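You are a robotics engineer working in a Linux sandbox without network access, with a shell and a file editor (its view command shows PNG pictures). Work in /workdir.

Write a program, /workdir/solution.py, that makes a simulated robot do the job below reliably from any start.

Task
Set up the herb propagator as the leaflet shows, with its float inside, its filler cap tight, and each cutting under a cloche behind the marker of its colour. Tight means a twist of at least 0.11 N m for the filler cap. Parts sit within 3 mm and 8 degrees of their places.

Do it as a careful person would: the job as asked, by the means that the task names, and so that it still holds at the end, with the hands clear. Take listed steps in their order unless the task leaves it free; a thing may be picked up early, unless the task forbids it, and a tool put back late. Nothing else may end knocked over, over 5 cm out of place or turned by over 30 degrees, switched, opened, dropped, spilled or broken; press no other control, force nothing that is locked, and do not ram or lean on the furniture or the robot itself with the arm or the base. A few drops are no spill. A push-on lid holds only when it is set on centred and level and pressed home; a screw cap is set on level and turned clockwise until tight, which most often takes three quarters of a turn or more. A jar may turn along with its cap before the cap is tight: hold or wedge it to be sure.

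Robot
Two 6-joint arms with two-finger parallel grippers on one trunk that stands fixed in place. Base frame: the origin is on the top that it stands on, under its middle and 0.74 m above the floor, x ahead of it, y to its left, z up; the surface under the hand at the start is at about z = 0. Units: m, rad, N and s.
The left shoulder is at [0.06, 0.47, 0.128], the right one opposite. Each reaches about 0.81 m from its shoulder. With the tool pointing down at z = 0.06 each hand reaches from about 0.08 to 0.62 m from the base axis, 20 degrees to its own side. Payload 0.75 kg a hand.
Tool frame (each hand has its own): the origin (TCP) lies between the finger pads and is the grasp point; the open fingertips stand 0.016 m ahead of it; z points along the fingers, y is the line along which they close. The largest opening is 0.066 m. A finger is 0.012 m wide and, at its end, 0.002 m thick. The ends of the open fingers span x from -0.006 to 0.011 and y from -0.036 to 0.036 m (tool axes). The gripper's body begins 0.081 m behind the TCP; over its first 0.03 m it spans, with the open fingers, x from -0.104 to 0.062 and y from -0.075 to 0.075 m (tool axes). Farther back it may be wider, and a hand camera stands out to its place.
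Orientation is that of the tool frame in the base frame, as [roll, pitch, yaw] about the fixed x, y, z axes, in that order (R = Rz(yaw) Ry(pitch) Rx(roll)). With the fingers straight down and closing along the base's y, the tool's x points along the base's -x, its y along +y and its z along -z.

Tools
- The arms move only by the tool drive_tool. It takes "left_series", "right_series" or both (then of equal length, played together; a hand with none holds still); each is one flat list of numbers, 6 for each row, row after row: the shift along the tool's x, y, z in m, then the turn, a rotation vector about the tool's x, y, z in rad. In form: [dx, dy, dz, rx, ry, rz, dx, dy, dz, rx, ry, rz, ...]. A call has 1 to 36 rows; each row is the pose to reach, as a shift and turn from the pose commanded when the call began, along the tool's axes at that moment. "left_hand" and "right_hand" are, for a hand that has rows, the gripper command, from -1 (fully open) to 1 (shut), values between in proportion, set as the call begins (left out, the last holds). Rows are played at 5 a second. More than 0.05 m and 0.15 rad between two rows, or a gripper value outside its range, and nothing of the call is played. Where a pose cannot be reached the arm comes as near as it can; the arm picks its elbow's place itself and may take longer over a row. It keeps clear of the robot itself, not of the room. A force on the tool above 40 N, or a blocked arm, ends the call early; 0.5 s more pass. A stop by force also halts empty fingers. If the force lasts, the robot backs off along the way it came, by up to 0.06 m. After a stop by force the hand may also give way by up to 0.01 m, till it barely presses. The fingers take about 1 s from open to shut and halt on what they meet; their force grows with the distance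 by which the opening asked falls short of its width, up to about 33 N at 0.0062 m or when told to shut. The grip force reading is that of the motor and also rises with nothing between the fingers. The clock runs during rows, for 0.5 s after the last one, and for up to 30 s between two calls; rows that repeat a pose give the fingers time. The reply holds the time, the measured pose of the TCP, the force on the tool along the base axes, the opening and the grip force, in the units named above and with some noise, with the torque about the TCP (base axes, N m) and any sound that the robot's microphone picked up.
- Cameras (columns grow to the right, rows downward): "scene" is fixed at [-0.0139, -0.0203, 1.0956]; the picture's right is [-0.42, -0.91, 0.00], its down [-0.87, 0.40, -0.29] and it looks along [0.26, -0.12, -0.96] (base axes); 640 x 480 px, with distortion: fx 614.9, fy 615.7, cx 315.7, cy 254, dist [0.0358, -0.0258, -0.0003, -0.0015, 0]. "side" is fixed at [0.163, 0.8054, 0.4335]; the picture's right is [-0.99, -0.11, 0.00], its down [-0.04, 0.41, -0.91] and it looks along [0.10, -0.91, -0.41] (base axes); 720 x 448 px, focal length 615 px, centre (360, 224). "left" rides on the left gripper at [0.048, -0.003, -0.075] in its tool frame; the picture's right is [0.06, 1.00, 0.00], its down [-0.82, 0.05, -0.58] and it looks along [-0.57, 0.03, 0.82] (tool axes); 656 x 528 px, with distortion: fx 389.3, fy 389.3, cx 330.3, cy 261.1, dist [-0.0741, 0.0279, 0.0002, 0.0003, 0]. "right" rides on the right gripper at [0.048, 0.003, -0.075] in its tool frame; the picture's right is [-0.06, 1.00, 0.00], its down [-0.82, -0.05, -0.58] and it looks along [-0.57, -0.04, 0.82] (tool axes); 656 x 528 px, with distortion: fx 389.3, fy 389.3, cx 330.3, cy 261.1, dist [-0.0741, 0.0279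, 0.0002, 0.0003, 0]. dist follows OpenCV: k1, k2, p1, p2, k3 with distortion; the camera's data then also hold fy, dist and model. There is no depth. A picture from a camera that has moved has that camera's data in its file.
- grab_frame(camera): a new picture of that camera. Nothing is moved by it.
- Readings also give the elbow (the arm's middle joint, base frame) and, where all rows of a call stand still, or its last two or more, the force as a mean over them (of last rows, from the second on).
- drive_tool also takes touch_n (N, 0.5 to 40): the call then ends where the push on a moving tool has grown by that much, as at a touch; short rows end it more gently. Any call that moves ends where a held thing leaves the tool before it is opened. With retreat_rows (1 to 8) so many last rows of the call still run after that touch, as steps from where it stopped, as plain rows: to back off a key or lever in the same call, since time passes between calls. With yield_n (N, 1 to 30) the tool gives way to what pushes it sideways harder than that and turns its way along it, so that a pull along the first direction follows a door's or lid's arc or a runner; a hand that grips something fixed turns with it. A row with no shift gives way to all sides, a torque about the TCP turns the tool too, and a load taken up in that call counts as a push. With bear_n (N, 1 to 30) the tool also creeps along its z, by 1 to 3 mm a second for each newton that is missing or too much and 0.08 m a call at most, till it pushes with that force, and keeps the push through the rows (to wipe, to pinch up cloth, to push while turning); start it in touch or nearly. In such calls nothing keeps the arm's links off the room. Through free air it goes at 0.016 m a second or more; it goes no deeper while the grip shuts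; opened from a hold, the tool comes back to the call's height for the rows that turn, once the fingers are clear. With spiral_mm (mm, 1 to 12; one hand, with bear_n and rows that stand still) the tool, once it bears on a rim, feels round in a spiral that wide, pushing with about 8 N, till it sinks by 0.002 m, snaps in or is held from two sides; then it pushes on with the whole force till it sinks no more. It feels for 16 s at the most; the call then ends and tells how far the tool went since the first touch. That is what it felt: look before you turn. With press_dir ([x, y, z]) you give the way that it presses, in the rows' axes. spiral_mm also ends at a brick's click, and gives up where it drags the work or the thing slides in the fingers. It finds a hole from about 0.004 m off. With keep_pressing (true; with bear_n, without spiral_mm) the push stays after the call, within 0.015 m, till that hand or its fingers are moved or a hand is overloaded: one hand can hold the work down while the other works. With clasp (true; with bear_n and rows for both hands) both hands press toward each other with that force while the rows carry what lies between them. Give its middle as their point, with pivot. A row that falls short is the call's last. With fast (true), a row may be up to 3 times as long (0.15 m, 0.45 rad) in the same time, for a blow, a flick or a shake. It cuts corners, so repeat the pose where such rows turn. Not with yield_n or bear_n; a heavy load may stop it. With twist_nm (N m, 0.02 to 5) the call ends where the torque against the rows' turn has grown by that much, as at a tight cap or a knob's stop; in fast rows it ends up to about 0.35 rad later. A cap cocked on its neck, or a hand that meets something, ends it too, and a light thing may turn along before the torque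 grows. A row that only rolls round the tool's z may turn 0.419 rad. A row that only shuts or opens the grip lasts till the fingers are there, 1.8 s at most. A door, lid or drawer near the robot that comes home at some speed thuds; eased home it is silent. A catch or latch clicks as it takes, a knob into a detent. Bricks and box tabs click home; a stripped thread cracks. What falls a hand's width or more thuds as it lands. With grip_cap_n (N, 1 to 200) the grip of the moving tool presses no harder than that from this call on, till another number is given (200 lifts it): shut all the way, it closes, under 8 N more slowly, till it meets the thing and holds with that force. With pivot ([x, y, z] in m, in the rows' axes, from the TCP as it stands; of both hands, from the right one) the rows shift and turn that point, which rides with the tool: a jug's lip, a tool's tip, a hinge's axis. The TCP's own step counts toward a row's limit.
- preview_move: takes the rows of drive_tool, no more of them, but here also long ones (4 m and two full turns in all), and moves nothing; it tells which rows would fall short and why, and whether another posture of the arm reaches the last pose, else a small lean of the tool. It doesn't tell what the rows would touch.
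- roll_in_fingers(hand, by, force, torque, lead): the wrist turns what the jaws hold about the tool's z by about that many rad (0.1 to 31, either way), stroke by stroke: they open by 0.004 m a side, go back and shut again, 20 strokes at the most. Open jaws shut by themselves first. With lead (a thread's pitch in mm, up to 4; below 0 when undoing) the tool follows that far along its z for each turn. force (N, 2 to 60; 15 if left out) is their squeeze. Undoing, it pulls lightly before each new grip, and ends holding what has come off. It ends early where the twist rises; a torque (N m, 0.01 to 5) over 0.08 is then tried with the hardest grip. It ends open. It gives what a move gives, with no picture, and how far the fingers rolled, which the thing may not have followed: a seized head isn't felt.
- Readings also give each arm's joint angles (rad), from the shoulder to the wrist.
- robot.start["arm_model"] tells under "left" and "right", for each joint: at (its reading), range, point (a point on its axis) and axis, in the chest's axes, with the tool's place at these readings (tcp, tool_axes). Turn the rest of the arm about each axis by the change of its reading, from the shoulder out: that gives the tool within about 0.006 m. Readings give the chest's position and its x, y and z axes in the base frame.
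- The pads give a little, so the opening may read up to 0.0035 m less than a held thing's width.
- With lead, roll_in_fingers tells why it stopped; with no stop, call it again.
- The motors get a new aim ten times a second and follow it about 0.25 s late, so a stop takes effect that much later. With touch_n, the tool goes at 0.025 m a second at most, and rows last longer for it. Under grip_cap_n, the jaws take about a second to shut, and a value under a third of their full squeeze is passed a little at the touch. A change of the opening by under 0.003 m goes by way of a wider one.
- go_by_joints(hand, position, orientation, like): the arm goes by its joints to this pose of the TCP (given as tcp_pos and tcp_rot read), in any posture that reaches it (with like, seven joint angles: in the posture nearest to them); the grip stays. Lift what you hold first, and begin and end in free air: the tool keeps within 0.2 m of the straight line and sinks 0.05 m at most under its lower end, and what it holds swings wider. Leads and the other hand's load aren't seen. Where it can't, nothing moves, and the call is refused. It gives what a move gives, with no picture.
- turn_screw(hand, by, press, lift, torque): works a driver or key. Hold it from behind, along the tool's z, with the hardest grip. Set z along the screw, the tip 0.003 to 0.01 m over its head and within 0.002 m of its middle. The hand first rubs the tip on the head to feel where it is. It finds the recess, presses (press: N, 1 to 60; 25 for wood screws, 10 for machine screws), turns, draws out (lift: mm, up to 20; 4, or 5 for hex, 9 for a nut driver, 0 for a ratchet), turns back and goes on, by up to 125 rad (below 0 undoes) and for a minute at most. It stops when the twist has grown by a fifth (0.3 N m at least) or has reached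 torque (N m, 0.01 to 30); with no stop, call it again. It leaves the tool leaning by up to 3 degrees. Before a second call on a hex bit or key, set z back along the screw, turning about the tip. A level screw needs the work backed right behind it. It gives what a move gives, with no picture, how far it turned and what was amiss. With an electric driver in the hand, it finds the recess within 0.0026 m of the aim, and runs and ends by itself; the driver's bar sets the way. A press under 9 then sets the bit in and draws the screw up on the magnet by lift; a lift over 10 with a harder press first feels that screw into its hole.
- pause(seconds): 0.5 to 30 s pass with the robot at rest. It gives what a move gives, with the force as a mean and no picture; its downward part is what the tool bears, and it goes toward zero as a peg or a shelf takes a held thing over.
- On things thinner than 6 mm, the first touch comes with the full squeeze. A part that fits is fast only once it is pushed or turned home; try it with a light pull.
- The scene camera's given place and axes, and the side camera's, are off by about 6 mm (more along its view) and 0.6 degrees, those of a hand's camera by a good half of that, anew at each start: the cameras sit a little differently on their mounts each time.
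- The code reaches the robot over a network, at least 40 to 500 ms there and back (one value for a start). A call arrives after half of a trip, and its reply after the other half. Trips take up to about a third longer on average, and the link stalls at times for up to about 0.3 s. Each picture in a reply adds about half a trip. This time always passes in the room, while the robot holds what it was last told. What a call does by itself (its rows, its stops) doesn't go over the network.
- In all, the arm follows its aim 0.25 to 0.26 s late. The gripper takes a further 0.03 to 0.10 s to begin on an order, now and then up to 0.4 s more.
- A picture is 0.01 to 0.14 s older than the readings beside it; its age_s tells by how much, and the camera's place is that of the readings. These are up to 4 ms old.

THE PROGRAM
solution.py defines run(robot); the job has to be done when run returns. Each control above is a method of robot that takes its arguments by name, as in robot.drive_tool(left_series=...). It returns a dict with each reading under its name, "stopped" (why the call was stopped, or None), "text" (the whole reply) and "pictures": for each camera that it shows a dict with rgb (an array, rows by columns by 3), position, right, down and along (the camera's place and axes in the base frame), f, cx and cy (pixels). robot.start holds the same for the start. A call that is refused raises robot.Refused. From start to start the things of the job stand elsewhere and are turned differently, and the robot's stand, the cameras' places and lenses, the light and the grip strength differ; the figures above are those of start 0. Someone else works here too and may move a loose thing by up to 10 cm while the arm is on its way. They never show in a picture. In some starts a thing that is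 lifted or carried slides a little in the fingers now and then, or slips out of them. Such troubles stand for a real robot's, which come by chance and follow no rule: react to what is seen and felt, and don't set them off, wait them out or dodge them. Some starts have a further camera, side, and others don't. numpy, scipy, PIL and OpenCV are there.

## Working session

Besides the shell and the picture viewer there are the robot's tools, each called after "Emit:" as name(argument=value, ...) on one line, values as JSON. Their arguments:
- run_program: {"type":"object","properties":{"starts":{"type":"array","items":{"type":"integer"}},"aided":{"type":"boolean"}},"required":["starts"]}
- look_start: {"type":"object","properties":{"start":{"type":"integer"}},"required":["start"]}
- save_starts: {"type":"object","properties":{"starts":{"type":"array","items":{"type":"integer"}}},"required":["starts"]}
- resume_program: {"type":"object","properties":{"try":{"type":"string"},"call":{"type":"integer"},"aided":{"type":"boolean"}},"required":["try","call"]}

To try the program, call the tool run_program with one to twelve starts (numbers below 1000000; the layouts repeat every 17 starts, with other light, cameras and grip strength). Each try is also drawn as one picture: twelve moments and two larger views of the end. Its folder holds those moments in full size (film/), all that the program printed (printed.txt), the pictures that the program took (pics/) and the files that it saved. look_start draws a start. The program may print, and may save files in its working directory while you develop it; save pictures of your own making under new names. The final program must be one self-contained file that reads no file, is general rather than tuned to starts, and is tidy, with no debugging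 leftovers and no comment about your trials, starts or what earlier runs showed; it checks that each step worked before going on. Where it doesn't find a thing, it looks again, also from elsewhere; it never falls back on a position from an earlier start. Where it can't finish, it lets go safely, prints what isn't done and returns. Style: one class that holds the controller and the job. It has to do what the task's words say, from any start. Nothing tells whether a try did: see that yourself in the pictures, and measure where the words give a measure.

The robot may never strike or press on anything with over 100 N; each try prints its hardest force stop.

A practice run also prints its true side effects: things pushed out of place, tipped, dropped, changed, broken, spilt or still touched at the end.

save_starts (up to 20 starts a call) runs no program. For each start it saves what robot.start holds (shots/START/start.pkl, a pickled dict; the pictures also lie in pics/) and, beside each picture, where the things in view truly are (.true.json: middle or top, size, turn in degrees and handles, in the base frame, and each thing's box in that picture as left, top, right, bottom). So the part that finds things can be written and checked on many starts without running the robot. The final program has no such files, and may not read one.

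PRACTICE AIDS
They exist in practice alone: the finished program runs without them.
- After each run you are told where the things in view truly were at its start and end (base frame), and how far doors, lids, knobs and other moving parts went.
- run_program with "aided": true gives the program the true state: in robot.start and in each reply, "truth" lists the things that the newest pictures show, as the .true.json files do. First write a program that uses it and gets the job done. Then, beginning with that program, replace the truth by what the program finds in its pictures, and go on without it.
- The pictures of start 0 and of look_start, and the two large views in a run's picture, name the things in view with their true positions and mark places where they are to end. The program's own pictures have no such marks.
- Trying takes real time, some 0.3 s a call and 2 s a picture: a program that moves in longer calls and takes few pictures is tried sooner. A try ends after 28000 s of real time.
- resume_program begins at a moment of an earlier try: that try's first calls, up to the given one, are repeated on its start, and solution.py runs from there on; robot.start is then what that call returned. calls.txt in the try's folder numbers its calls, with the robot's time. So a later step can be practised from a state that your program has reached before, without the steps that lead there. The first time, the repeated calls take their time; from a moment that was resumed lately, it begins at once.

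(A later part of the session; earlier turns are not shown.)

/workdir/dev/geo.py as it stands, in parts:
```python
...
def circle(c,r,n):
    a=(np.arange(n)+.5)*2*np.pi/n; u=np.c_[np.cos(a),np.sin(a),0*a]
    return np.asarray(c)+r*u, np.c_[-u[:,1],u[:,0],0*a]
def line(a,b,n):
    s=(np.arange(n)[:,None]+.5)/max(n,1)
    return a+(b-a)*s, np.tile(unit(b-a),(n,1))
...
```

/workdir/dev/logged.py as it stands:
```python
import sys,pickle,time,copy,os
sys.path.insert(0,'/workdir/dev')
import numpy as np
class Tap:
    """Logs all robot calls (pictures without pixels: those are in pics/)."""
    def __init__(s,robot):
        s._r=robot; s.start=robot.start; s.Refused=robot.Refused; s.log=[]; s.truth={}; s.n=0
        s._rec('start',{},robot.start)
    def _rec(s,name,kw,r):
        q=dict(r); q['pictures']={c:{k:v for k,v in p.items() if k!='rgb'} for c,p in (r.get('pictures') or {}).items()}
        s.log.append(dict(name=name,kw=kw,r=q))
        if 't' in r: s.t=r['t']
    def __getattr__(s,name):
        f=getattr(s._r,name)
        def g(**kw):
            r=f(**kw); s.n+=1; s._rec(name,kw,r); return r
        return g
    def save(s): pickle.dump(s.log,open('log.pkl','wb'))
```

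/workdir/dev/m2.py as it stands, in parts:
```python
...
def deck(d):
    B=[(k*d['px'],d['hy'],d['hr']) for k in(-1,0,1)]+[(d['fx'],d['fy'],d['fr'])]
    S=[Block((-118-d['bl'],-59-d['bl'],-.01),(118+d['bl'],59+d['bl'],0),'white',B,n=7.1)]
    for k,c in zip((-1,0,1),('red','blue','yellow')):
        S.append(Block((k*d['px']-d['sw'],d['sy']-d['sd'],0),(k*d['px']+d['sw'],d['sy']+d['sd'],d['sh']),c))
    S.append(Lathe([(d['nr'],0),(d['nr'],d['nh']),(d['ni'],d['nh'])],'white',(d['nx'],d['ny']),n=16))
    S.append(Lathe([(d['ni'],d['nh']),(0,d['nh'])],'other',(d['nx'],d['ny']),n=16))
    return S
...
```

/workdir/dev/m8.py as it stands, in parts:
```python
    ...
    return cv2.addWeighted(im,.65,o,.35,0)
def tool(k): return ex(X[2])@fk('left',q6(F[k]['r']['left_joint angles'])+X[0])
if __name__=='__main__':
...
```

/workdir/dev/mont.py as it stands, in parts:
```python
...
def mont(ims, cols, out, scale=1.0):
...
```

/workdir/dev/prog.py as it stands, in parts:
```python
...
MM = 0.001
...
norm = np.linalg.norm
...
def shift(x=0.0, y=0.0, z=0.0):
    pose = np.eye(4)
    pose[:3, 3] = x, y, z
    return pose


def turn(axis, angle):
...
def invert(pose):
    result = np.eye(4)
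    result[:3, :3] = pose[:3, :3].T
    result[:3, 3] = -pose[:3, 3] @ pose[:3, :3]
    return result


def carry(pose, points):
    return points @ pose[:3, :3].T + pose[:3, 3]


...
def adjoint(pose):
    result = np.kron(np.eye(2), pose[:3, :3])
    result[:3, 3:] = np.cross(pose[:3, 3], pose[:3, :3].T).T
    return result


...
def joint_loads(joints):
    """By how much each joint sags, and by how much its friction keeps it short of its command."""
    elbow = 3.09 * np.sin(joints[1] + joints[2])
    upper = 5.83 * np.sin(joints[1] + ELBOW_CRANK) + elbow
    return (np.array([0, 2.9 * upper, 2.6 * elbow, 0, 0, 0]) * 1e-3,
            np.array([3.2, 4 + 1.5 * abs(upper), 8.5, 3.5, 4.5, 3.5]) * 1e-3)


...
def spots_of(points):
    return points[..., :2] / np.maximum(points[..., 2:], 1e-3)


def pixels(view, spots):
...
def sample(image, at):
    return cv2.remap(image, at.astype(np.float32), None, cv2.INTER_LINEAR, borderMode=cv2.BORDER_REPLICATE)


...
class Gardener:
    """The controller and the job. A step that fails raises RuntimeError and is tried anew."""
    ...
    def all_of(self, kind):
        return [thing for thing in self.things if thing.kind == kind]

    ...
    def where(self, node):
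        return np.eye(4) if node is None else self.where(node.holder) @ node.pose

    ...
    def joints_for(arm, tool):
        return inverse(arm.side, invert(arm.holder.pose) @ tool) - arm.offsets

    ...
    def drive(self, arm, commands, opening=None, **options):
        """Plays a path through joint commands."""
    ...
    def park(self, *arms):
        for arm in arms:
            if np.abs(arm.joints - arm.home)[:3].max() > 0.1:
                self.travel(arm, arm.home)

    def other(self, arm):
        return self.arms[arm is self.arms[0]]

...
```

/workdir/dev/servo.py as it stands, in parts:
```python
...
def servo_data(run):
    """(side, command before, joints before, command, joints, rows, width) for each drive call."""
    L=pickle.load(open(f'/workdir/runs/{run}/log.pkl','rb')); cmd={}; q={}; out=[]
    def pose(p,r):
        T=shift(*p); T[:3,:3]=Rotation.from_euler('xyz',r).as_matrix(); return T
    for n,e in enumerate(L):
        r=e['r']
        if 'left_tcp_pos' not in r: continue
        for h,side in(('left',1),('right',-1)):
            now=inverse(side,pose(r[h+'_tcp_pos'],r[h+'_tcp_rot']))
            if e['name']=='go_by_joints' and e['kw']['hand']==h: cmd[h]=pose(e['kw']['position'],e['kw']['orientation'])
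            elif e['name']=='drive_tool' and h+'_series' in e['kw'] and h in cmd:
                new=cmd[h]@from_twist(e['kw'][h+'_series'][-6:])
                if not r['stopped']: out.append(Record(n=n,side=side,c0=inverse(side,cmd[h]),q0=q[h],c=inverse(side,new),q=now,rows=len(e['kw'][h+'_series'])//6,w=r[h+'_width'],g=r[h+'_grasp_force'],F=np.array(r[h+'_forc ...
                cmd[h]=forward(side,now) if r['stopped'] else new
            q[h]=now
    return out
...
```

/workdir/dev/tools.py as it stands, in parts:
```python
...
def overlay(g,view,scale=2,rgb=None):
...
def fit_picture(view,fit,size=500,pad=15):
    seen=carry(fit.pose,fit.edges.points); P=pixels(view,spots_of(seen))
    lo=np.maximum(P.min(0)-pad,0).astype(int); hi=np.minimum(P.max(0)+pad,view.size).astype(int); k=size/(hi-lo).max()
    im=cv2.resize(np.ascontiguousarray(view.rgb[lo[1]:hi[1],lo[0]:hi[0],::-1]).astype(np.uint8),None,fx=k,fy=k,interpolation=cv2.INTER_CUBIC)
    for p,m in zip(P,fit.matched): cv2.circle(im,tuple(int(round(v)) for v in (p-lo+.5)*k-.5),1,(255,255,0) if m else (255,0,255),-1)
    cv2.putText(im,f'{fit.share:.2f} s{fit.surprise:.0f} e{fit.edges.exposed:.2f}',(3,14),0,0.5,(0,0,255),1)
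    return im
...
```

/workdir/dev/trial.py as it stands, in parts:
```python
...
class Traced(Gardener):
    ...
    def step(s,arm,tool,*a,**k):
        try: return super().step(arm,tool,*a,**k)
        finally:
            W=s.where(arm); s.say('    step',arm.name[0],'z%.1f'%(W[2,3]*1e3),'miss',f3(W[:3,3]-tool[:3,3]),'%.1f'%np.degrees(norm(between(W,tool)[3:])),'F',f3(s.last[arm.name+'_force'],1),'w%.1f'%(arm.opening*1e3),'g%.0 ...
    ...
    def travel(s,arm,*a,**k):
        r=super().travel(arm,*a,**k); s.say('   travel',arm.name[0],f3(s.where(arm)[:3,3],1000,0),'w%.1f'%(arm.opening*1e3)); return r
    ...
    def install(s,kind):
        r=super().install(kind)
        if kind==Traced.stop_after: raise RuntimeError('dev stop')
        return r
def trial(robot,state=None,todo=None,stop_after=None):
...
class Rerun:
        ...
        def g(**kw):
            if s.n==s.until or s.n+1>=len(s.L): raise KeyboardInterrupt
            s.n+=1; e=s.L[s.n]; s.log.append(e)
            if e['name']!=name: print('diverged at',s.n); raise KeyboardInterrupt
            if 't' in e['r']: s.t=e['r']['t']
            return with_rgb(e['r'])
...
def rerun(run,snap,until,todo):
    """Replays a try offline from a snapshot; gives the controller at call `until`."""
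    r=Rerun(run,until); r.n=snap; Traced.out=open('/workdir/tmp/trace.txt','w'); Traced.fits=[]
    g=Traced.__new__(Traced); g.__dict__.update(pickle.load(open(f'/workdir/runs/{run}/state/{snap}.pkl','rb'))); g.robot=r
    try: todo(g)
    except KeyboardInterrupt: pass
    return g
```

```bash
cd /workdir/dev; cat > t_servo3.py <<'EOF'
from servo import *
for run in sys.argv[1:]:
    L=pickle.load(open(f'/workdir/runs/{run}/log.pkl','rb'))
    for h in('left','right'):
        d=[];idle=0
        for a,b in zip(L,L[1:]):
            idle=0 if h+'_series' in b['kw'] or b['kw'].get('hand')==h else idle+1
            if 't' in a['r'] and 'left_force' in a['r'] and 'left_force' in b['r'] and idle>5 and b['r']['t']-a['r']['t']<1.3:
                d.append(np.subtract(b['r'][h+'_joint angles'],a['r'][h+'_joint angles']))
        print(run,h,len(d),np.std(d,0)*1e3)
EOF
python t_servo3.py 016_start1 016_start4 016_start9; grep -B22 -A8 "VERIFY cloche False" ../runs/016_start9/trace.txt | head -24| cut -c1-140
```

```text
016_start1 left 252 [0.    0.14  0.    0.14  0.126 0.126 0.126]
016_start1 right 177 [0.167 0.225 0.    0.168 0.15  0.167 0.   ]
016_start4 left 219 [0.19  0.294 0.    0.234 0.067 0.15  0.   ]
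016_start4 right 241 [0.143 0.32  0.    0.23  0.    0.    0.192]
016_start9 left 323 [0.111 0.183 0.    0.192 0.157 0.111 0.111]
016_start9 right 174 [0.    0.237 0.    0.151 0.227 0.227 0.   ]
 598  784.7     step l z210.6 miss [0.3 0.6 0.8] 0.5 F [2.9 -6.8 1.4] w15.2 g17
 599  785.5     step l z206.4 miss [-0.0 -0.2 0.2] 0.1 F [2.2 -5.9 1.9] w15.2 g16
 600  786.3     step l z201.2 miss [-0.0 -0.2 -0.6] 0.1 F [3.1 -5.7 0.9] w15.2 g16
 601  787.1     step l z197.1 miss [-0.1 0.5 0.4] 0.3 F [4.0 -6.0 0.6] w15.2 g16
 602  787.8     step l z192.2 miss [-1.1 -0.3 -0.4] 0.1 F [-0.8 2.4 -1.2] w15.2 g16
 603  788.6     step l z187.9 miss [-1.1 -0.6 0.2] 0.1 F [0.2 0.0 2.0] w15.2 g16
 604  789.4     step l z182.6 miss [0.1 0.5 -0.8] 0.2 F [1.9 -5.1 0.9] w15.2 g16
 605  790.2     step l z173.6 miss [-0.1 0.1 -4.5] 0.3 F [2.9 -5.3 0.8] w15.2 g16
 606  791.0     step l z170.6 miss [-0.3 0.5 1.5] 0.1 F [2.4 -4.9 2.5] w15.2 g15
 607  791.8     step l z166.7 miss [-0.5 -0.1 0.6] 0.3 F [-0.8 -1.0 1.4] w15.2 g16
 608  792.6     step l z160.3 miss [-0.8 -0.1 -1.9] 0.2 F [0.5 -0.2 0.7] w15.2 g16
 609  793.4     step l z158.5 miss [-0.1 -0.6 0.3] 0.1 F [-0.2 0.1 2.3] w15.2 g16
 609  793.4    advance left 0.3
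 610  794.4    fingers 25.2 -> 25.1 g0
 611  796.0     step l z210.7 miss [-0.5 -0.4 -2.7] 0.5 F [0.3 -0.5 -1.6] w25.1 g0
 612  796.0   look#100 left  deck:0.91/s0/e0.21 cloche:0.68/s1/e0.82 chg[-0.6 0.5 -0.5] tilt0.2 ERR[0.5 2.4 -1.7]0
 613  797.4    travel l [291 -12 208] w65.8
 614  797.4   look#101 left  deck:0.80/s1/e0.25 cloche:0.72/s0/e0.80 chg[-0.1 0.1 -0.1] tilt0.3 ERR[0.4 2.5 -1.8]0
 615  802.3    travel l [320 32 183] w65.8
 616  802.3   look#102 left  deck:0.69/s1/e0.39X deck:0.90/s0/e0.39 cloche:0.43/s2/e1.00X cloche:0.51/s0/e1.00 chg[-0.2 0.4 0.3] tilt0.3 ERR
 617  809.7    travel l [332 -10 208] w65.8
 618  809.7   look#103 left  deck:0.93/s1/e0.33 cloche:0.60/s0/e1.00 chg[-0.3 -0.1 0.1] tilt0.3 ERR[-0.1 2.8 -1.4]0
 618  809.7  VERIFY cloche False [73.0 17.8 -0.6] rot [1.1 -0.2 20.4]
 618  809.7  RECOVER the cloche doesn't sit right
```

```bash
cd /workdir/dev; cat > t_servo4.py <<'EOF'
from servo import *
ims=[]
run=sys.argv[1]
for side in (1,-1):
  S=[d for d in servo_data(run) if d.side==side and d.rows==1 and abs(d.F[2])<3 and d.g<28]
  for j in range(6):
    im=np.full((240,240,3),255,np.uint8); k=3.5e3
    for v in range(-30,31,10):
        cv2.line(im,(120+int(v*k/1e3),0),(120+int(v*k/1e3),240),(220,220,220) if v else (0,0,0)); cv2.line(im,(0,120+int(v*k/1e3)),(240,120+int(v*k/1e3)),(220,220,220) if v else (0,0,0))
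    for d in S:
        aim=d.c[j]-d.q0[j]+joint_loads(d.q)[0][j]; dq=d.q[j]-d.q0[j]; still=abs(d.c-d.c0).max()<1e-5
        cv2.circle(im,(int(120+aim*k),int(120-dq*k)),1,(0,160,0) if still else (0,0,255) if abs(d.c[j]-d.c0[j])<1e-4 else (255,0,0),-1)
    ims.append(im)
mont(ims,6,'/workdir/tmp/m.png')
EOF
python t_servo4.py 016_start4
```

```text
(no output)
```

View /workdir/tmp/m.png

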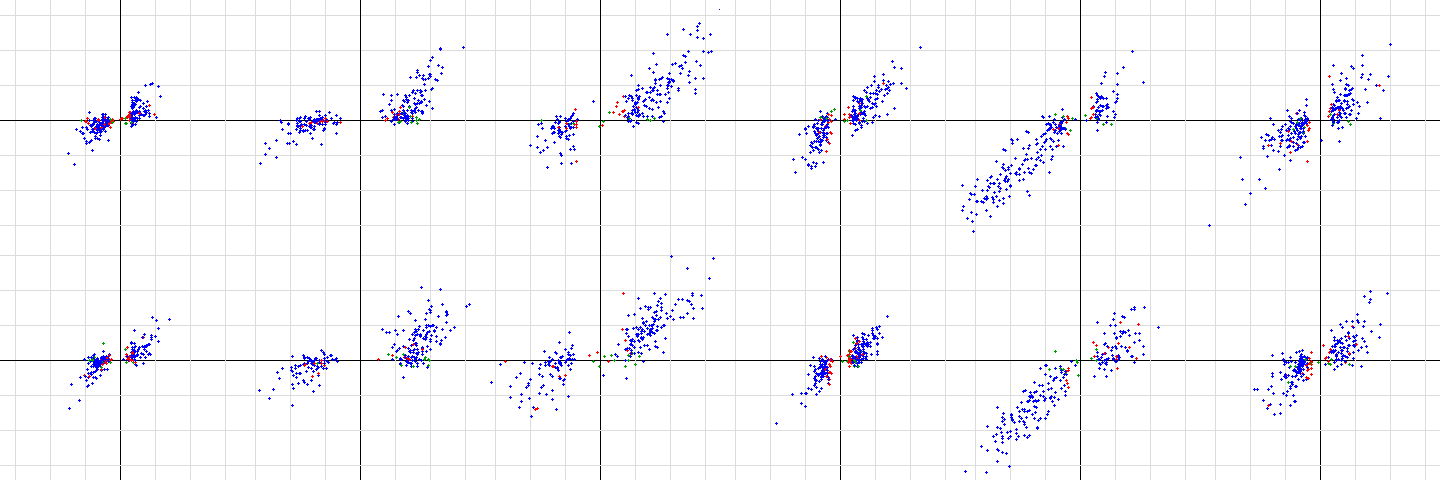

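```bash
cd /workdir/dev; cat > t_servo5.py <<'EOF'
from servo import *
for run in sys.argv[1:]:
 D=servo_data(run)
 for side in (1,-1):
  A=[d for d in D if d.side==side]
  S=[(p,d) for p,d in zip(A,A[1:]) if d.rows==1 and p.rows<=2 and abs(d.F[2])<3 and d.g<28]
  out=[]
  for j in (1,2,3,4,5):
    aim=np.array([d.c[j]-d.q0[j]+joint_loads(d.q)[0][j] for p,d in S]); dq=np.array([d.q[j]-d.q0[j] for p,d in S])
    st=np.array([d.c0[j]-d.q0[j]+joint_loads(d.q)[0][j] for p,d in S]); pa=np.array([p.c[j]-p.q0[j]+joint_loads(p.q)[0][j] for p,d in S])
    M=np.c_[aim,np.sign(aim)*1e-3,st,np.sign(pa)*1e-3,np.ones(len(S))*1e-3]
    k=np.linalg.lstsq(M,dq,rcond=None)[0]; k0=np.linalg.lstsq(M[:,[0,1,4]],dq,rcond=None)[0]
    out.append('j%d %s %.1f/%.1f'%(j,np.round(k,1),1e3*np.std(dq-M@k),1e3*np.std(dq-M[:,[0,1,4]]@k0)))
  print(' '.join(out))
EOF
python t_servo5.py 016_start4 016_start1
```

```text
j1 [ 0.7 -6.4 -0.3  3.5  1. ] 3.0/3.2 j2 [ 0.9 -5.4 -0.5  3.3  0. ] 3.8/4.3 j3 [ 1.  -1.9 -0.2  0.8 -0.7] 3.1/3.1 j4 [ 0.9 -1.8 -0.2  1.   0.8] 3.7/3.8 j5 [ 1.  -1.8 -0.4  1.6  0.7] 3.7/3.8
j1 [ 0.6 -6.4 -0.3  4.5  0.5] 3.6/3.9 j2 [ 0.7 -3.9 -0.2  1.7  2.1] 4.3/4.4 j3 [ 0.9 -1.5 -0.   0.1 -0.8] 2.2/2.2 j4 [ 0.9 -1.8 -0.3  0.8 -2.4] 4.0/4.1 j5 [ 0.7 -1.2  0.1 -0.1  0.4] 3.4/3.4
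j1 [ 0.4 -3.1 -0.3  3.4  1.2] 3.4/3.6 j2 [ 0.9 -4.3 -0.3  1.4 -1.1] 4.1/4.3 j3 [ 0.7 -1.4  0.2 -0.5 -0.4] 2.4/2.4 j4 [ 1.  -1.8 -0.2  0.2  1.4] 4.0/4.1 j5 [ 0.8 -1.3 -0.3  0.8 -0.9] 3.3/3.4
j1 [ 0.5 -4.6 -0.3  4.   1. ] 3.4/3.6 j2 [ 0.9 -5.1 -0.4  3.5 -0.7] 3.8/4.2 j3 [ 0.8 -1.5 -0.1  0.4  0.1] 2.4/2.4 j4 [ 0.9 -2.3 -0.2  0.9  0.2] 3.5/3.6 j5 [ 0.8 -1.1 -0.4  1.2 -1.6] 3.5/3.6
```

```bash
cd /workdir; ls runs/016_start1/state | sort -n | tr '\n' ' '; cat > solution.py <<'EOF'
import sys; sys.path.insert(0,'/workdir/dev')
from trial import *
def step2(self,arm,tool,jit,k,adapt):
    wanted=self.joints_for(arm,tool); sag,friction=joint_loads(wanted)
    W=adjoint(shift(z=-0.04))@arm.slopes; along=tool[2,:3]
    W[:3]-=0.65*np.outer(along,along)@W[:3]; W[3:]*=0.04
    err=W@(wanted-arm.joints); best=(np.inf,)
    for mask in itertools.product((0,1),repeat=6):
        ch=np.linalg.lstsq(W*mask,err,rcond=None)[0]*mask
        best=min(best,(np.sum((W@ch-err)**2)+jit**2*np.sum((W*mask)**2),ch),key=first_of)
    ch=best[1]; strain=arm.command+sag-arm.joints
    lead=np.where(np.sign(ch)*strain>0.3*friction,(1-adapt)*k*friction+adapt*np.abs(strain),k*friction)
    self.drive(arm,[arm.joints+ch+np.sign(ch)*lead-sag])
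def todo(g):
    for arm,p in ((g.arms[1],(.3,-.1)),(g.arms[0],(.3,.08))):
        g.park(g.other(arm))
        for name,f in (('V0',lambda a,t:g.step(a,t)),('fix.7',lambda a,t:step2(g,a,t,0,.7,0)),('fix.9a',lambda a,t:step2(g,a,t,0,.9,.3)),('frz2',lambda a,t:step2(g,a,t,.002,.8,.3)),('frz4',lambda a,t:step2(g,a,t,.004,.8,.3))):
            E=[]
            for rep in range(3):
                T=shift(*p,.21)@turn('z',rep-1)@turn('y',np.pi)
                g.travel(arm,g.joints_for(arm,T)); g.step(arm,shift(z=-.01)@T)
                for i in range(12):
                    t=shift(z=-.0145-.0045*i)@T; f(arm,t); E.append(carry(g.where(arm),.04*Z)-carry(t,.04*Z))
            E=np.array(E)*1e3; print(arm.name,name,np.sqrt((E**2).mean(0)).round(2),norm(E[:,:2],axis=1).max().round(1),E.mean(0).round(1))
def run(robot):
    trial(robot,'/workdir/runs/016_start1/state/222.pkl',todo)
EOF
```

```text
2.pkl 32.pkl 74.pkl 121.pkl 132.pkl 151.pkl 222.pkl 264.pkl 306.pkl 353.pkl 394.pkl 436.pkl 479.pkl 530.pkl 576.pkl 627.pkl 665.pkl 707.pkl 
```

Emit:
resume_program(try="016_start1", call=222)

```text
start 1: the program ran to its end; ended at 879 s after 421 calls; force stops 0; side effects: none; picture: runs/017_start1/film.png
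truly, at the start (base frame, m): stoneware trough middle [0.205, -0.01, 0.031], turned 10.0 degrees; level float middle [0.162, 0.342, 0.048], turned -86.0 degrees; pot deck middle [0.342, 0.268, 0.034], turned -86.0 degrees; net pot middle [0.511, -0.354, 0.024], turned -77.0 degrees; basil cutting middle [0.263, -0.347, 0.047], turned -96.0 degrees; basil marker middle [0.182, -0.258, 0.034], turned -96.0 degrees; cloche middle [0.197, 0.271, 0.051], turned -86.0 degrees; net pot middle [0.224, -0.467, 0.024], turned -137.0 degrees; sage cutting middle [0.28, -0.188, 0.047], turned -96.0 degrees; sage marker middle [0.174, -0.333, 0.034], turned -96.0 degrees; cloche middle [0.163, 0.176, 0.051], turned -86.0 degrees; net pot middle [0.418, -0.479, 0.024], turned -137.0 degrees; oregano cutting middle [0.271, -0.267, 0.047], turned -96.0 degrees; oregano marker middle [0.19, -0.184, 0.034], turned -96.0 degrees; cloche middle [0.25, 0.187, 0.051], turned -86.0 degrees; filler cap middle [0.222, 0.346, 0.016], turned -86.0 degrees
truly, at the end (base frame, m): stoneware trough middle [0.205, -0.011, 0.031], turned 10.0 degrees; level float middle [0.248, -0.033, 0.046], turned -94.0 degrees; pot deck middle [0.205, -0.011, 0.072], turned 11.0 degrees; net pot middle [0.511, -0.354, 0.024], turned -77.0 degrees; basil cutting middle [0.263, -0.347, 0.047], turned -96.0 degrees; basil marker middle [0.182, -0.258, 0.034], turned -96.0 degrees; cloche middle [0.197, 0.271, 0.051], turned -86.0 degrees; net pot middle [0.224, -0.467, 0.024], turned -137.0 degrees; sage cutting middle [0.28, -0.188, 0.047], turned -96.0 degrees; sage marker middle [0.174, -0.333, 0.034], turned -96.0 degrees; cloche middle [0.162, 0.177, 0.051], turned -86.0 degrees; net pot middle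 [0.418, -0.479, 0.024], turned -137.0 degrees; oregano cutting middle [0.271, -0.267, 0.047], turned -96.0 degrees; oregano marker middle [0.19, -0.184, 0.034], turned -96.0 degrees; cloche middle [0.25, 0.187, 0.051], turned -86.0 degrees; filler cap middle [0.175, -0.051, 0.085], turned -45.0 degrees
right V0 [0.52 0.49 1.03] 1.5 [-0.   0.  -0.4]
right fix.7 [0.46 0.44 1.89] 1.2 [0.2 0.1 1.8]
right fix.9a [0.54 0.49 0.71] 1.4 [ 0.3 -0.2  0.3]
right frz2 [0.36 0.53 1.51] 1.1 [0.1 0.2 0.7]
right frz4 [0.85 0.6  1.49] 1.9 [0.7 0.3 0.4]
left V0 [0.73 0.49 1.  ] 1.5 [ 0.2  0.1 -0. ]
left fix.7 [1.56 0.8  2.33] 2.7 [ 1.5 -0.7  2.2]
left fix.9a [0.83 0.62 1.08] 1.9 [ 0.6 -0.3  0.4]
left frz2 [0.62 0.68 1.6 ] 1.6 [ 0.5 -0.5  0.6]
left frz4 [0.81 0.73 1.58] 2.3 [ 0.7 -0.5  0.4]
time 879 calls 421 cpu 3
```

```bash
cd /workdir/dev; cat > t_rails.py <<'EOF'
from trial import *
def ortho(g,view,eye,frame,z,xs,ys,k=3):
    X_,Y_=np.meshgrid(np.arange(*xs,1/k),np.arange(*ys,1/k)[::-1]); P=np.stack([X_,Y_,np.full(X_.shape,z)],-1)*MM
    im=np.ascontiguousarray(sample(view.rgb,pixels(view,spots_of(carry(invert(eye)@frame,P))))[:,:,::-1]).astype(np.uint8)
    for x in range(-140,141,20):
        for y in range(-240,100,20):
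            cv2.circle(im,(int((x-xs[0])*k),int((ys[1]-y)*k)),2 if x%100==0 and y%100==0 else 1,(255,0,0),-1)
    return im
class T(Traced):
    def look(s,c,subject=None):
        v=Gardener.look(s,c,subject); s.got.append((v,s.where(c))); return v
ims=[]
for run,snap,n in(('016_start1',151,153),('016_start9',132,136)):
    g=rerun(run,snap,n,lambda g:g.install('cap')); v=Traced.fits[-1][1]
    D=g.deck.taken_from; F=shift(*D[:2,3])@turn('z',np.arctan2(D[1,0],D[0,0])); print(D[2,3], carry(invert(F),g.all_of('float')[0].taken_from[:3,3]),[carry(invert(F),c.pose[:3,3]) for c in g.all_of('cloche')])
    ims.append(ortho(g,v,g.where(v.camera),F,D[2,3]*1e3-6,(-140,100),(-220,90),2.2))
mont(ims,2,'/workdir/tmp/m.png')
EOF
python t_rails.py
```

```text
0.02970320487174996 [-0.085 -0.175  0.006] [array([ 0.08 , -0.185,  0.008]), array([-0.012, -0.146,  0.007]), array([ 0.076, -0.097,  0.007])]
0.029628710130966095 [-0.085 -0.175  0.006] [array([ 0.08 , -0.185,  0.008]), array([-0.011, -0.146,  0.007]), array([ 0.076, -0.097,  0.007])]
```

View /workdir/tmp/m.png

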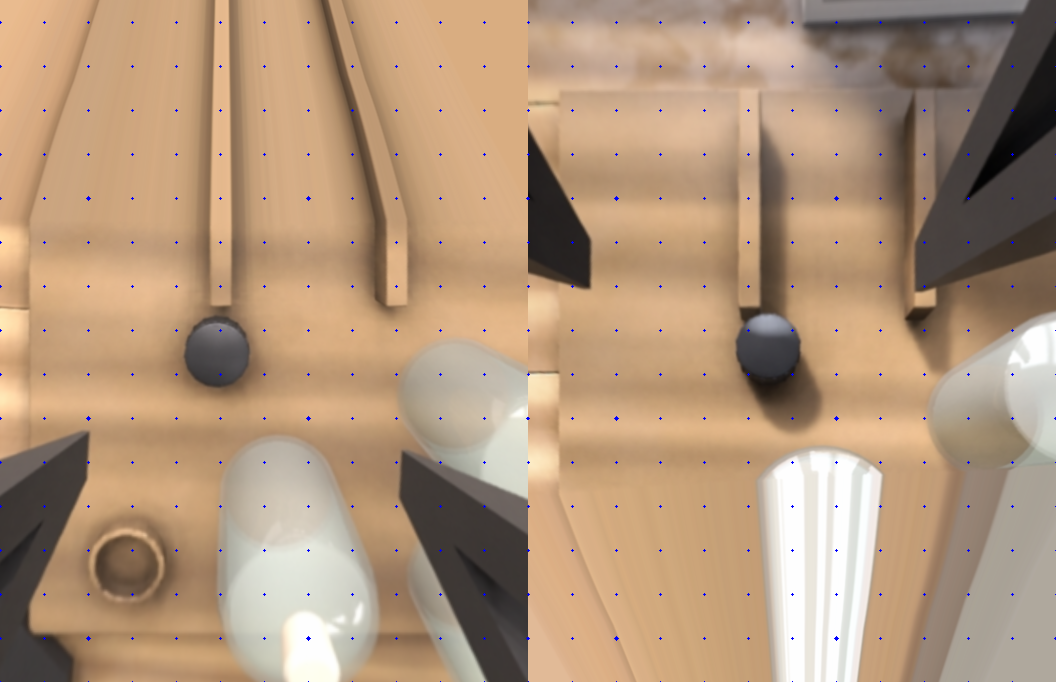

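```bash
cd /workdir/dev; awk '$1>=630 && $1<=653' ../runs/016_start4/trace.txt | grep -v travel | cut -c1-170 | tail -16; cat > t_fit.py <<'EOF'
"""t_fit.py run snap until kind [last n]  -- replays and shows the subject's last fits."""
from trial import *
run,snap,until,kind=sys.argv[1],int(sys.argv[2]),int(sys.argv[3]),sys.argv[4]; n=int(sys.argv[5]) if len(sys.argv)>5 else 6
g=rerun(run,snap,until,lambda g:g.install(kind)); ims=[]
for call,v,subject in Traced.fits:
    F=[f for t,f in getattr(v,'fits',[]) if t is subject]
    if F: ims.append(fit_picture(v,F[-1],330,25))
mont(ims[-n:],3 if n<=6 else 4,'/workdir/tmp/m.png')
EOF
python t_fit.py 016_start4 608 653 marker 8
```

```text
 638 1068.5     step r z135.3 miss [0.2 -0.2 -3.4] 0.4 F [1.8 7.0 0.6] w36.9 g16
 639 1069.6     step r z130.5 miss [-1.5 1.1 -0.3] 0.2 F [2.2 5.6 1.3] w36.9 g16
 640 1070.8     step r z126.0 miss [-0.1 0.5 0.0] 0.4 F [1.7 6.4 0.7] w36.9 g16
 641 1071.9     step r z121.7 miss [-0.3 0.4 0.2] 0.4 F [0.1 0.8 1.8] w36.9 g16
 642 1073.0     step r z117.1 miss [-0.5 0.3 -0.1] 0.2 F [-0.5 0.5 7.5] w36.9 g16
 643 1074.2     step r z117.1 miss [-0.4 0.4 0.9] 0.2 F [-0.6 0.0 10.0] w36.9 g17
 644 1075.4     step r z117.1 miss [-0.4 0.7 0.9] 0.3 F [0.4 0.7 10.1] w36.9 g16
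 644 1075.4    advance left 0.9
 645 1077.6    fingers 46.9 -> 47.3 g0
 646 1079.6     step r z172.9 miss [1.3 -0.7 -4.2] 0.1 F [-1.8 -6.7 -0.9] w47.3 g0
 647 1079.6   look#100 right  deck:0.97/s1/e0.32 yellow marker:1.00/s1/e0.69 chg[0.8 0.4 -1.0] tilt1.0 ERR[0.6 1.2 -1.8]1
 649 1081.8   look#101 right  deck:0.96/s0/e0.26 yellow marker:0.98/s0/e0.69 chg[0.1 0.0 -0.4] tilt1.0 ERR[0.7 1.2 -2.2]1
 651 1084.0   look#102 right  deck:0.95/s1/e0.26 yellow marker:0.98/s0/e0.70 chg[0.1 0.1 -0.2] tilt1.1 ERR[0.8 1.3 -2.4]1
 653 1091.2   look#103 right  deck:0.55/s1/e0.31X deck:0.56/s0/e0.31X yellow marker:0.08/s0/e0.62X yellow marker:1.00/s0/e0.62 chg[-0.3 -1.0 -0.5] tilt0.7 ERR[0.5 0.2 -2.
 653 1091.2  VERIFY yellow marker False [74.4 -40.6 -2.7] rot [-0.8 0.5 0.3]
 653 1091.2  RECOVER the yellow marker doesn't sit right
Trying again: the yellow marker doesn't sit right.
```

View /workdir/tmp/m.png

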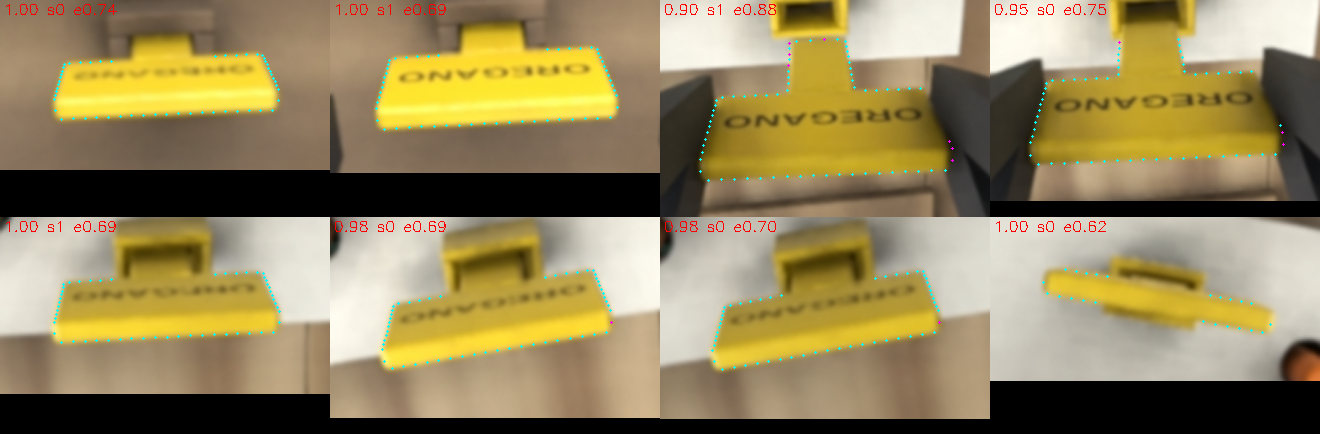

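```bash
cd /workdir/dev; for s in 1 4 9; do grep -c "look#" ../runs/016_start$s/trace.txt; grep -E "deck:[^ ]*X" ../runs/016_start$s/trace.txt | cut -c1-90; done; cat > t_ov.py <<'EOF'
"""t_ov.py run snap until kind [thing]  -- replays and overlays the last view."""
from trial import *
run,snap,until,kind=sys.argv[1],int(sys.argv[2]),int(sys.argv[3]),sys.argv[4]
g=rerun(run,snap,until,lambda g:g.install(kind)); v=Traced.fits[-1][1]
ims=[overlay(g,v,1)]+[fit_picture(v,f,600,25) for t,f in v.fits if t.name in sys.argv[5:]][-1:]
mont(ims,2,'/workdir/tmp/m.png')
EOF
python t_ov.py 016_start4 608 653 marker deck
```

```text
121
 238  444.6   look#50 right  deck:0.68/s1/e0.15X pot:1.00/s1/e0.80 chg[-1.3 1.0 -0.2] tilt
 729 1024.9   look#116 right  deck:0.55/s0/e0.39X deck:0.92/s0/e0.24 blue marker:0.98/s3/e
 735 1030.6   look#117 right  deck:0.55/s1/e0.36X deck:0.71/s0/e0.37 blue marker:1.00/s1/e
 751 1051.5   look#119 right  deck:0.68/s1/e0.33X deck:0.68/s0/e0.33X blue marker:1.00/s1/
 755 1062.7   look#121 right  deck:0.63/s1/e0.26X blue marker:0.98/s1/e0.71 chg[-0.2 -0.3 
133
 197  427.8   look#38 left  deck:0.30/s0/e0.52X deck:0.75/s0/e0.48 cap:0.98/s1/e1.00 chg[-
 379  694.1   look#63 right  deck:0.64/s1/e0.22X yellow cutting:0.95/s0/e0.51 chg[0.0 0.1 
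 608 1017.4   look#95 left  deck:0.62/s0/e0.37X deck:0.64/s0/e0.36X cloche:0.69/s0/e0.72 c
 653 1091.2   look#103 right  deck:0.55/s1/e0.31X deck:0.56/s0/e0.31X yellow marker:0.08/s
 658 1107.7   look#104 left  deck:0.68/s0/e0.39X deck:0.76/s1/e0.39 yellow marker:0.76/s8/
 677 1130.6   look#106 left  deck:0.69/s1/e0.28X yellow marker:0.87/s1/e0.91 chg[0.5 -0.8 
 716 1174.9   look#111 left  deck:0.65/s1/e0.31X deck:0.64/s0/e0.31X yellow marker:0.88/s0
 732 1196.4   look#113 left  deck:0.43/s0/e0.20X yellow marker:0.80/s1/e0.75 chg[-0.1 0.4 
 799 1301.6   look#122 right  deck:0.64/s14/e0.34X deck:0.88/s1/e0.34 blue marker:0.94/s1/
135
 343  509.1   look#60 right  deck:0.39/s1/e0.30X pot:0.96/s1/e0.76 chg[-0.1 -1.1 -1.1] til
 345  512.2   look#61 right  deck:0.65/s4/e0.27X pot:0.96/s0/e0.73 chg[0.0 0.0 0.1] tilt0.
 494  679.7   look#84 left  deck:0.52/s1/e0.24X cloche:0.48/s2/e0.72 chg[0.1 0.4 0.1] tilt
 499  683.2   look#85 left  deck:0.63/s1/e0.23X cloche:0.52/s1/e0.72 chg[-0.1 0.2 -0.9] ti
 616  802.3   look#102 left  deck:0.69/s1/e0.39X deck:0.90/s0/e0.39 cloche:0.43/s2/e1.00X 
 687  883.6   look#112 right  deck:0.66/s5/e0.33X deck:0.71/s0/e0.32 yellow marker:0.79/s1
 693  888.9   look#113 right  deck:0.67/s0/e0.30X deck:0.68/s0/e0.30X yellow marker:0.82/s
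 708  902.2   look#115 right  deck:0.69/s0/e0.22X yellow marker:0.96/s1/e0.74 chg[0.1 0.3 
 730  925.9   look#118 right  deck:0.68/s1/e0.45X deck:0.68/s0/e0.45X blue marker:0.91/s2/
 736  930.7   look#119 right  deck:0.68/s1/e0.42X deck:0.66/s0/e0.42X blue marker:0.90/s0/
 749  942.0   look#120 right  deck:0.67/s1/e0.47X deck:0.67/s0/e0.47X blue marker:1.00/s1/
 768  971.8   look#124 right  deck:0.62/s0/e0.30X deck:0.63/s0/e0.30X red marker:0.96/s2/e
 774  976.5   look#125 right  deck:0.60/s0/e0.30X red marker:0.98/s0/e0.77 chg[-1.2 -0.0 -
 788  988.0   look#126 right  deck:0.64/s0/e0.38X deck:0.74/s0/e0.33 red marker:0.78/s9/e0
 792  992.9   look#128 right  deck:0.67/s8/e0.33X deck:0.82/s0/e0.32 red marker:0.98/s1/e0
 836 1038.4   look#134 right  deck:0.69/s1/e0.39X deck:0.77/s0/e0.39 red marker:0.95/s1/e0
Trying again: the yellow marker doesn't sit right.
```

View /workdir/tmp/m.png

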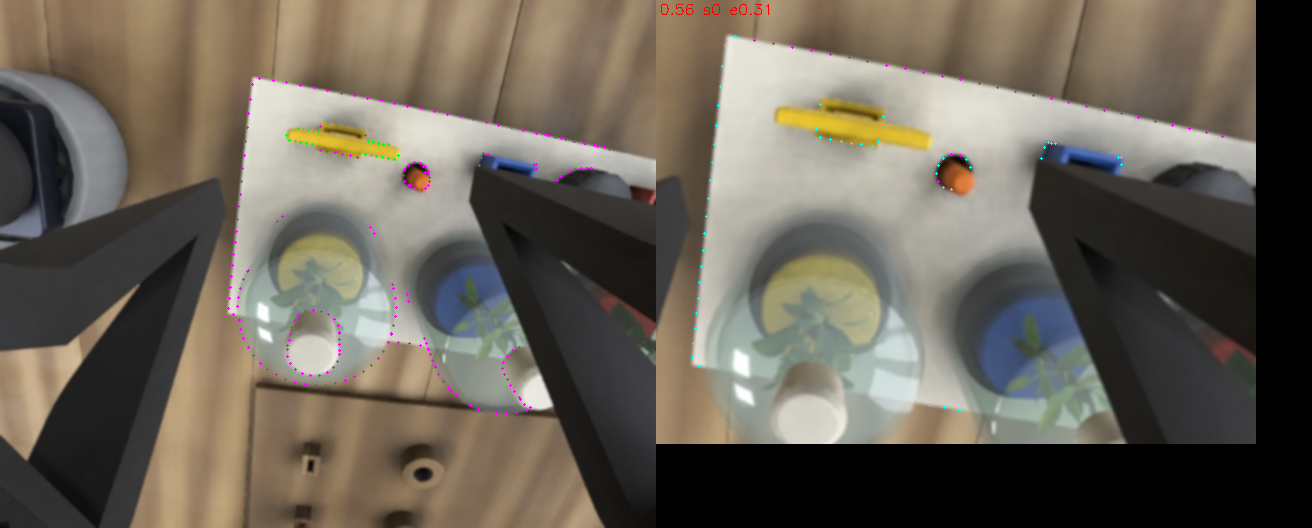

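```bash
cd /workdir/dev; awk '$1>=536 && $1<=571' ../runs/016_start9/trace.txt | grep -v travel | sed 's/deck:[^ ]* //g' | cut -c13-130 | awk 'NR<=5 || NR>=24 || /look/'; python t_fit.py 016_start9 523 571 cloche 6
```

```text
  look#90 left  cloche:0.62/s0/e0.73 chg[0.3 0.2 -0.0] tilt0.1 ERR[-0.5 2.1 -1.7]0
    step l z221.0 miss [0.2 -1.8 -3.9] 0.3 F [2.1 -6.0 1.4] w14.9 g16
    step l z225.6 miss [-1.3 1.4 0.8] 0.1 F [2.5 -4.1 0.5] w14.9 g16
    step l z225.1 miss [-0.7 0.1 0.3] 0.3 F [-1.5 5.4 -2.3] w14.9 g16
    step l z225.1 miss [0.2 0.3 0.3] 0.3 F [0.6 -0.8 -0.9] w14.9 g16
  look#91 left  cloche:0.61/s0/e0.73 chg[0.2 0.2 -0.0] tilt0.3 ERR[-0.4 2.0 -1.4]0
    step l z160.8 miss [-0.8 0.1 -4.0] 0.2 F [2.5 -5.1 0.3] w14.9 g16
    step l z157.2 miss [0.4 -0.6 0.9] 0.3 F [0.1 0.1 1.9] w14.9 g16
    step l z156.6 miss [0.2 0.8 0.3] 0.3 F [-1.5 3.7 1.3] w14.9 g16
   advance left 0.3
   fingers 24.9 -> 25.1 g0
    step l z212.3 miss [-0.7 -1.5 -3.3] 0.5 F [0.6 -1.2 -2.0] w24.8 g0
  look#92 left  cloche:0.51/s2/e0.83 chg[-1.1 -0.4 -0.1] tilt0.4 ERR[0.5 1.9 -1.3]0
  look#93 left  cloche:0.82/s1/e0.67 chg[-0.8 -0.0 0.4] tilt0.3 ERR[-0.2 1.8 -0.9]0
  look#94 left  cloche:0.47/s1/e1.00 chg[-0.1 -0.0 -0.1] tilt0.3 ERR[-0.4 1.8 -1.0]0
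  look#95 left  cloche:0.53/s0/e0.70 chg[-0.1 -0.0 -0.0] tilt0.4 ERR[-0.5 1.8 -1.0]0
 VERIFY cloche True [-2.2 19.1 -1.0] rot [-0.0 0.4 -9.0]
== SNAP survey cloche cpu 62
 surveyed; missing [] doubt ['leaflet']
 PLAN cloche left (0, -20, 0) 0.2 seat [303 168 50]
```

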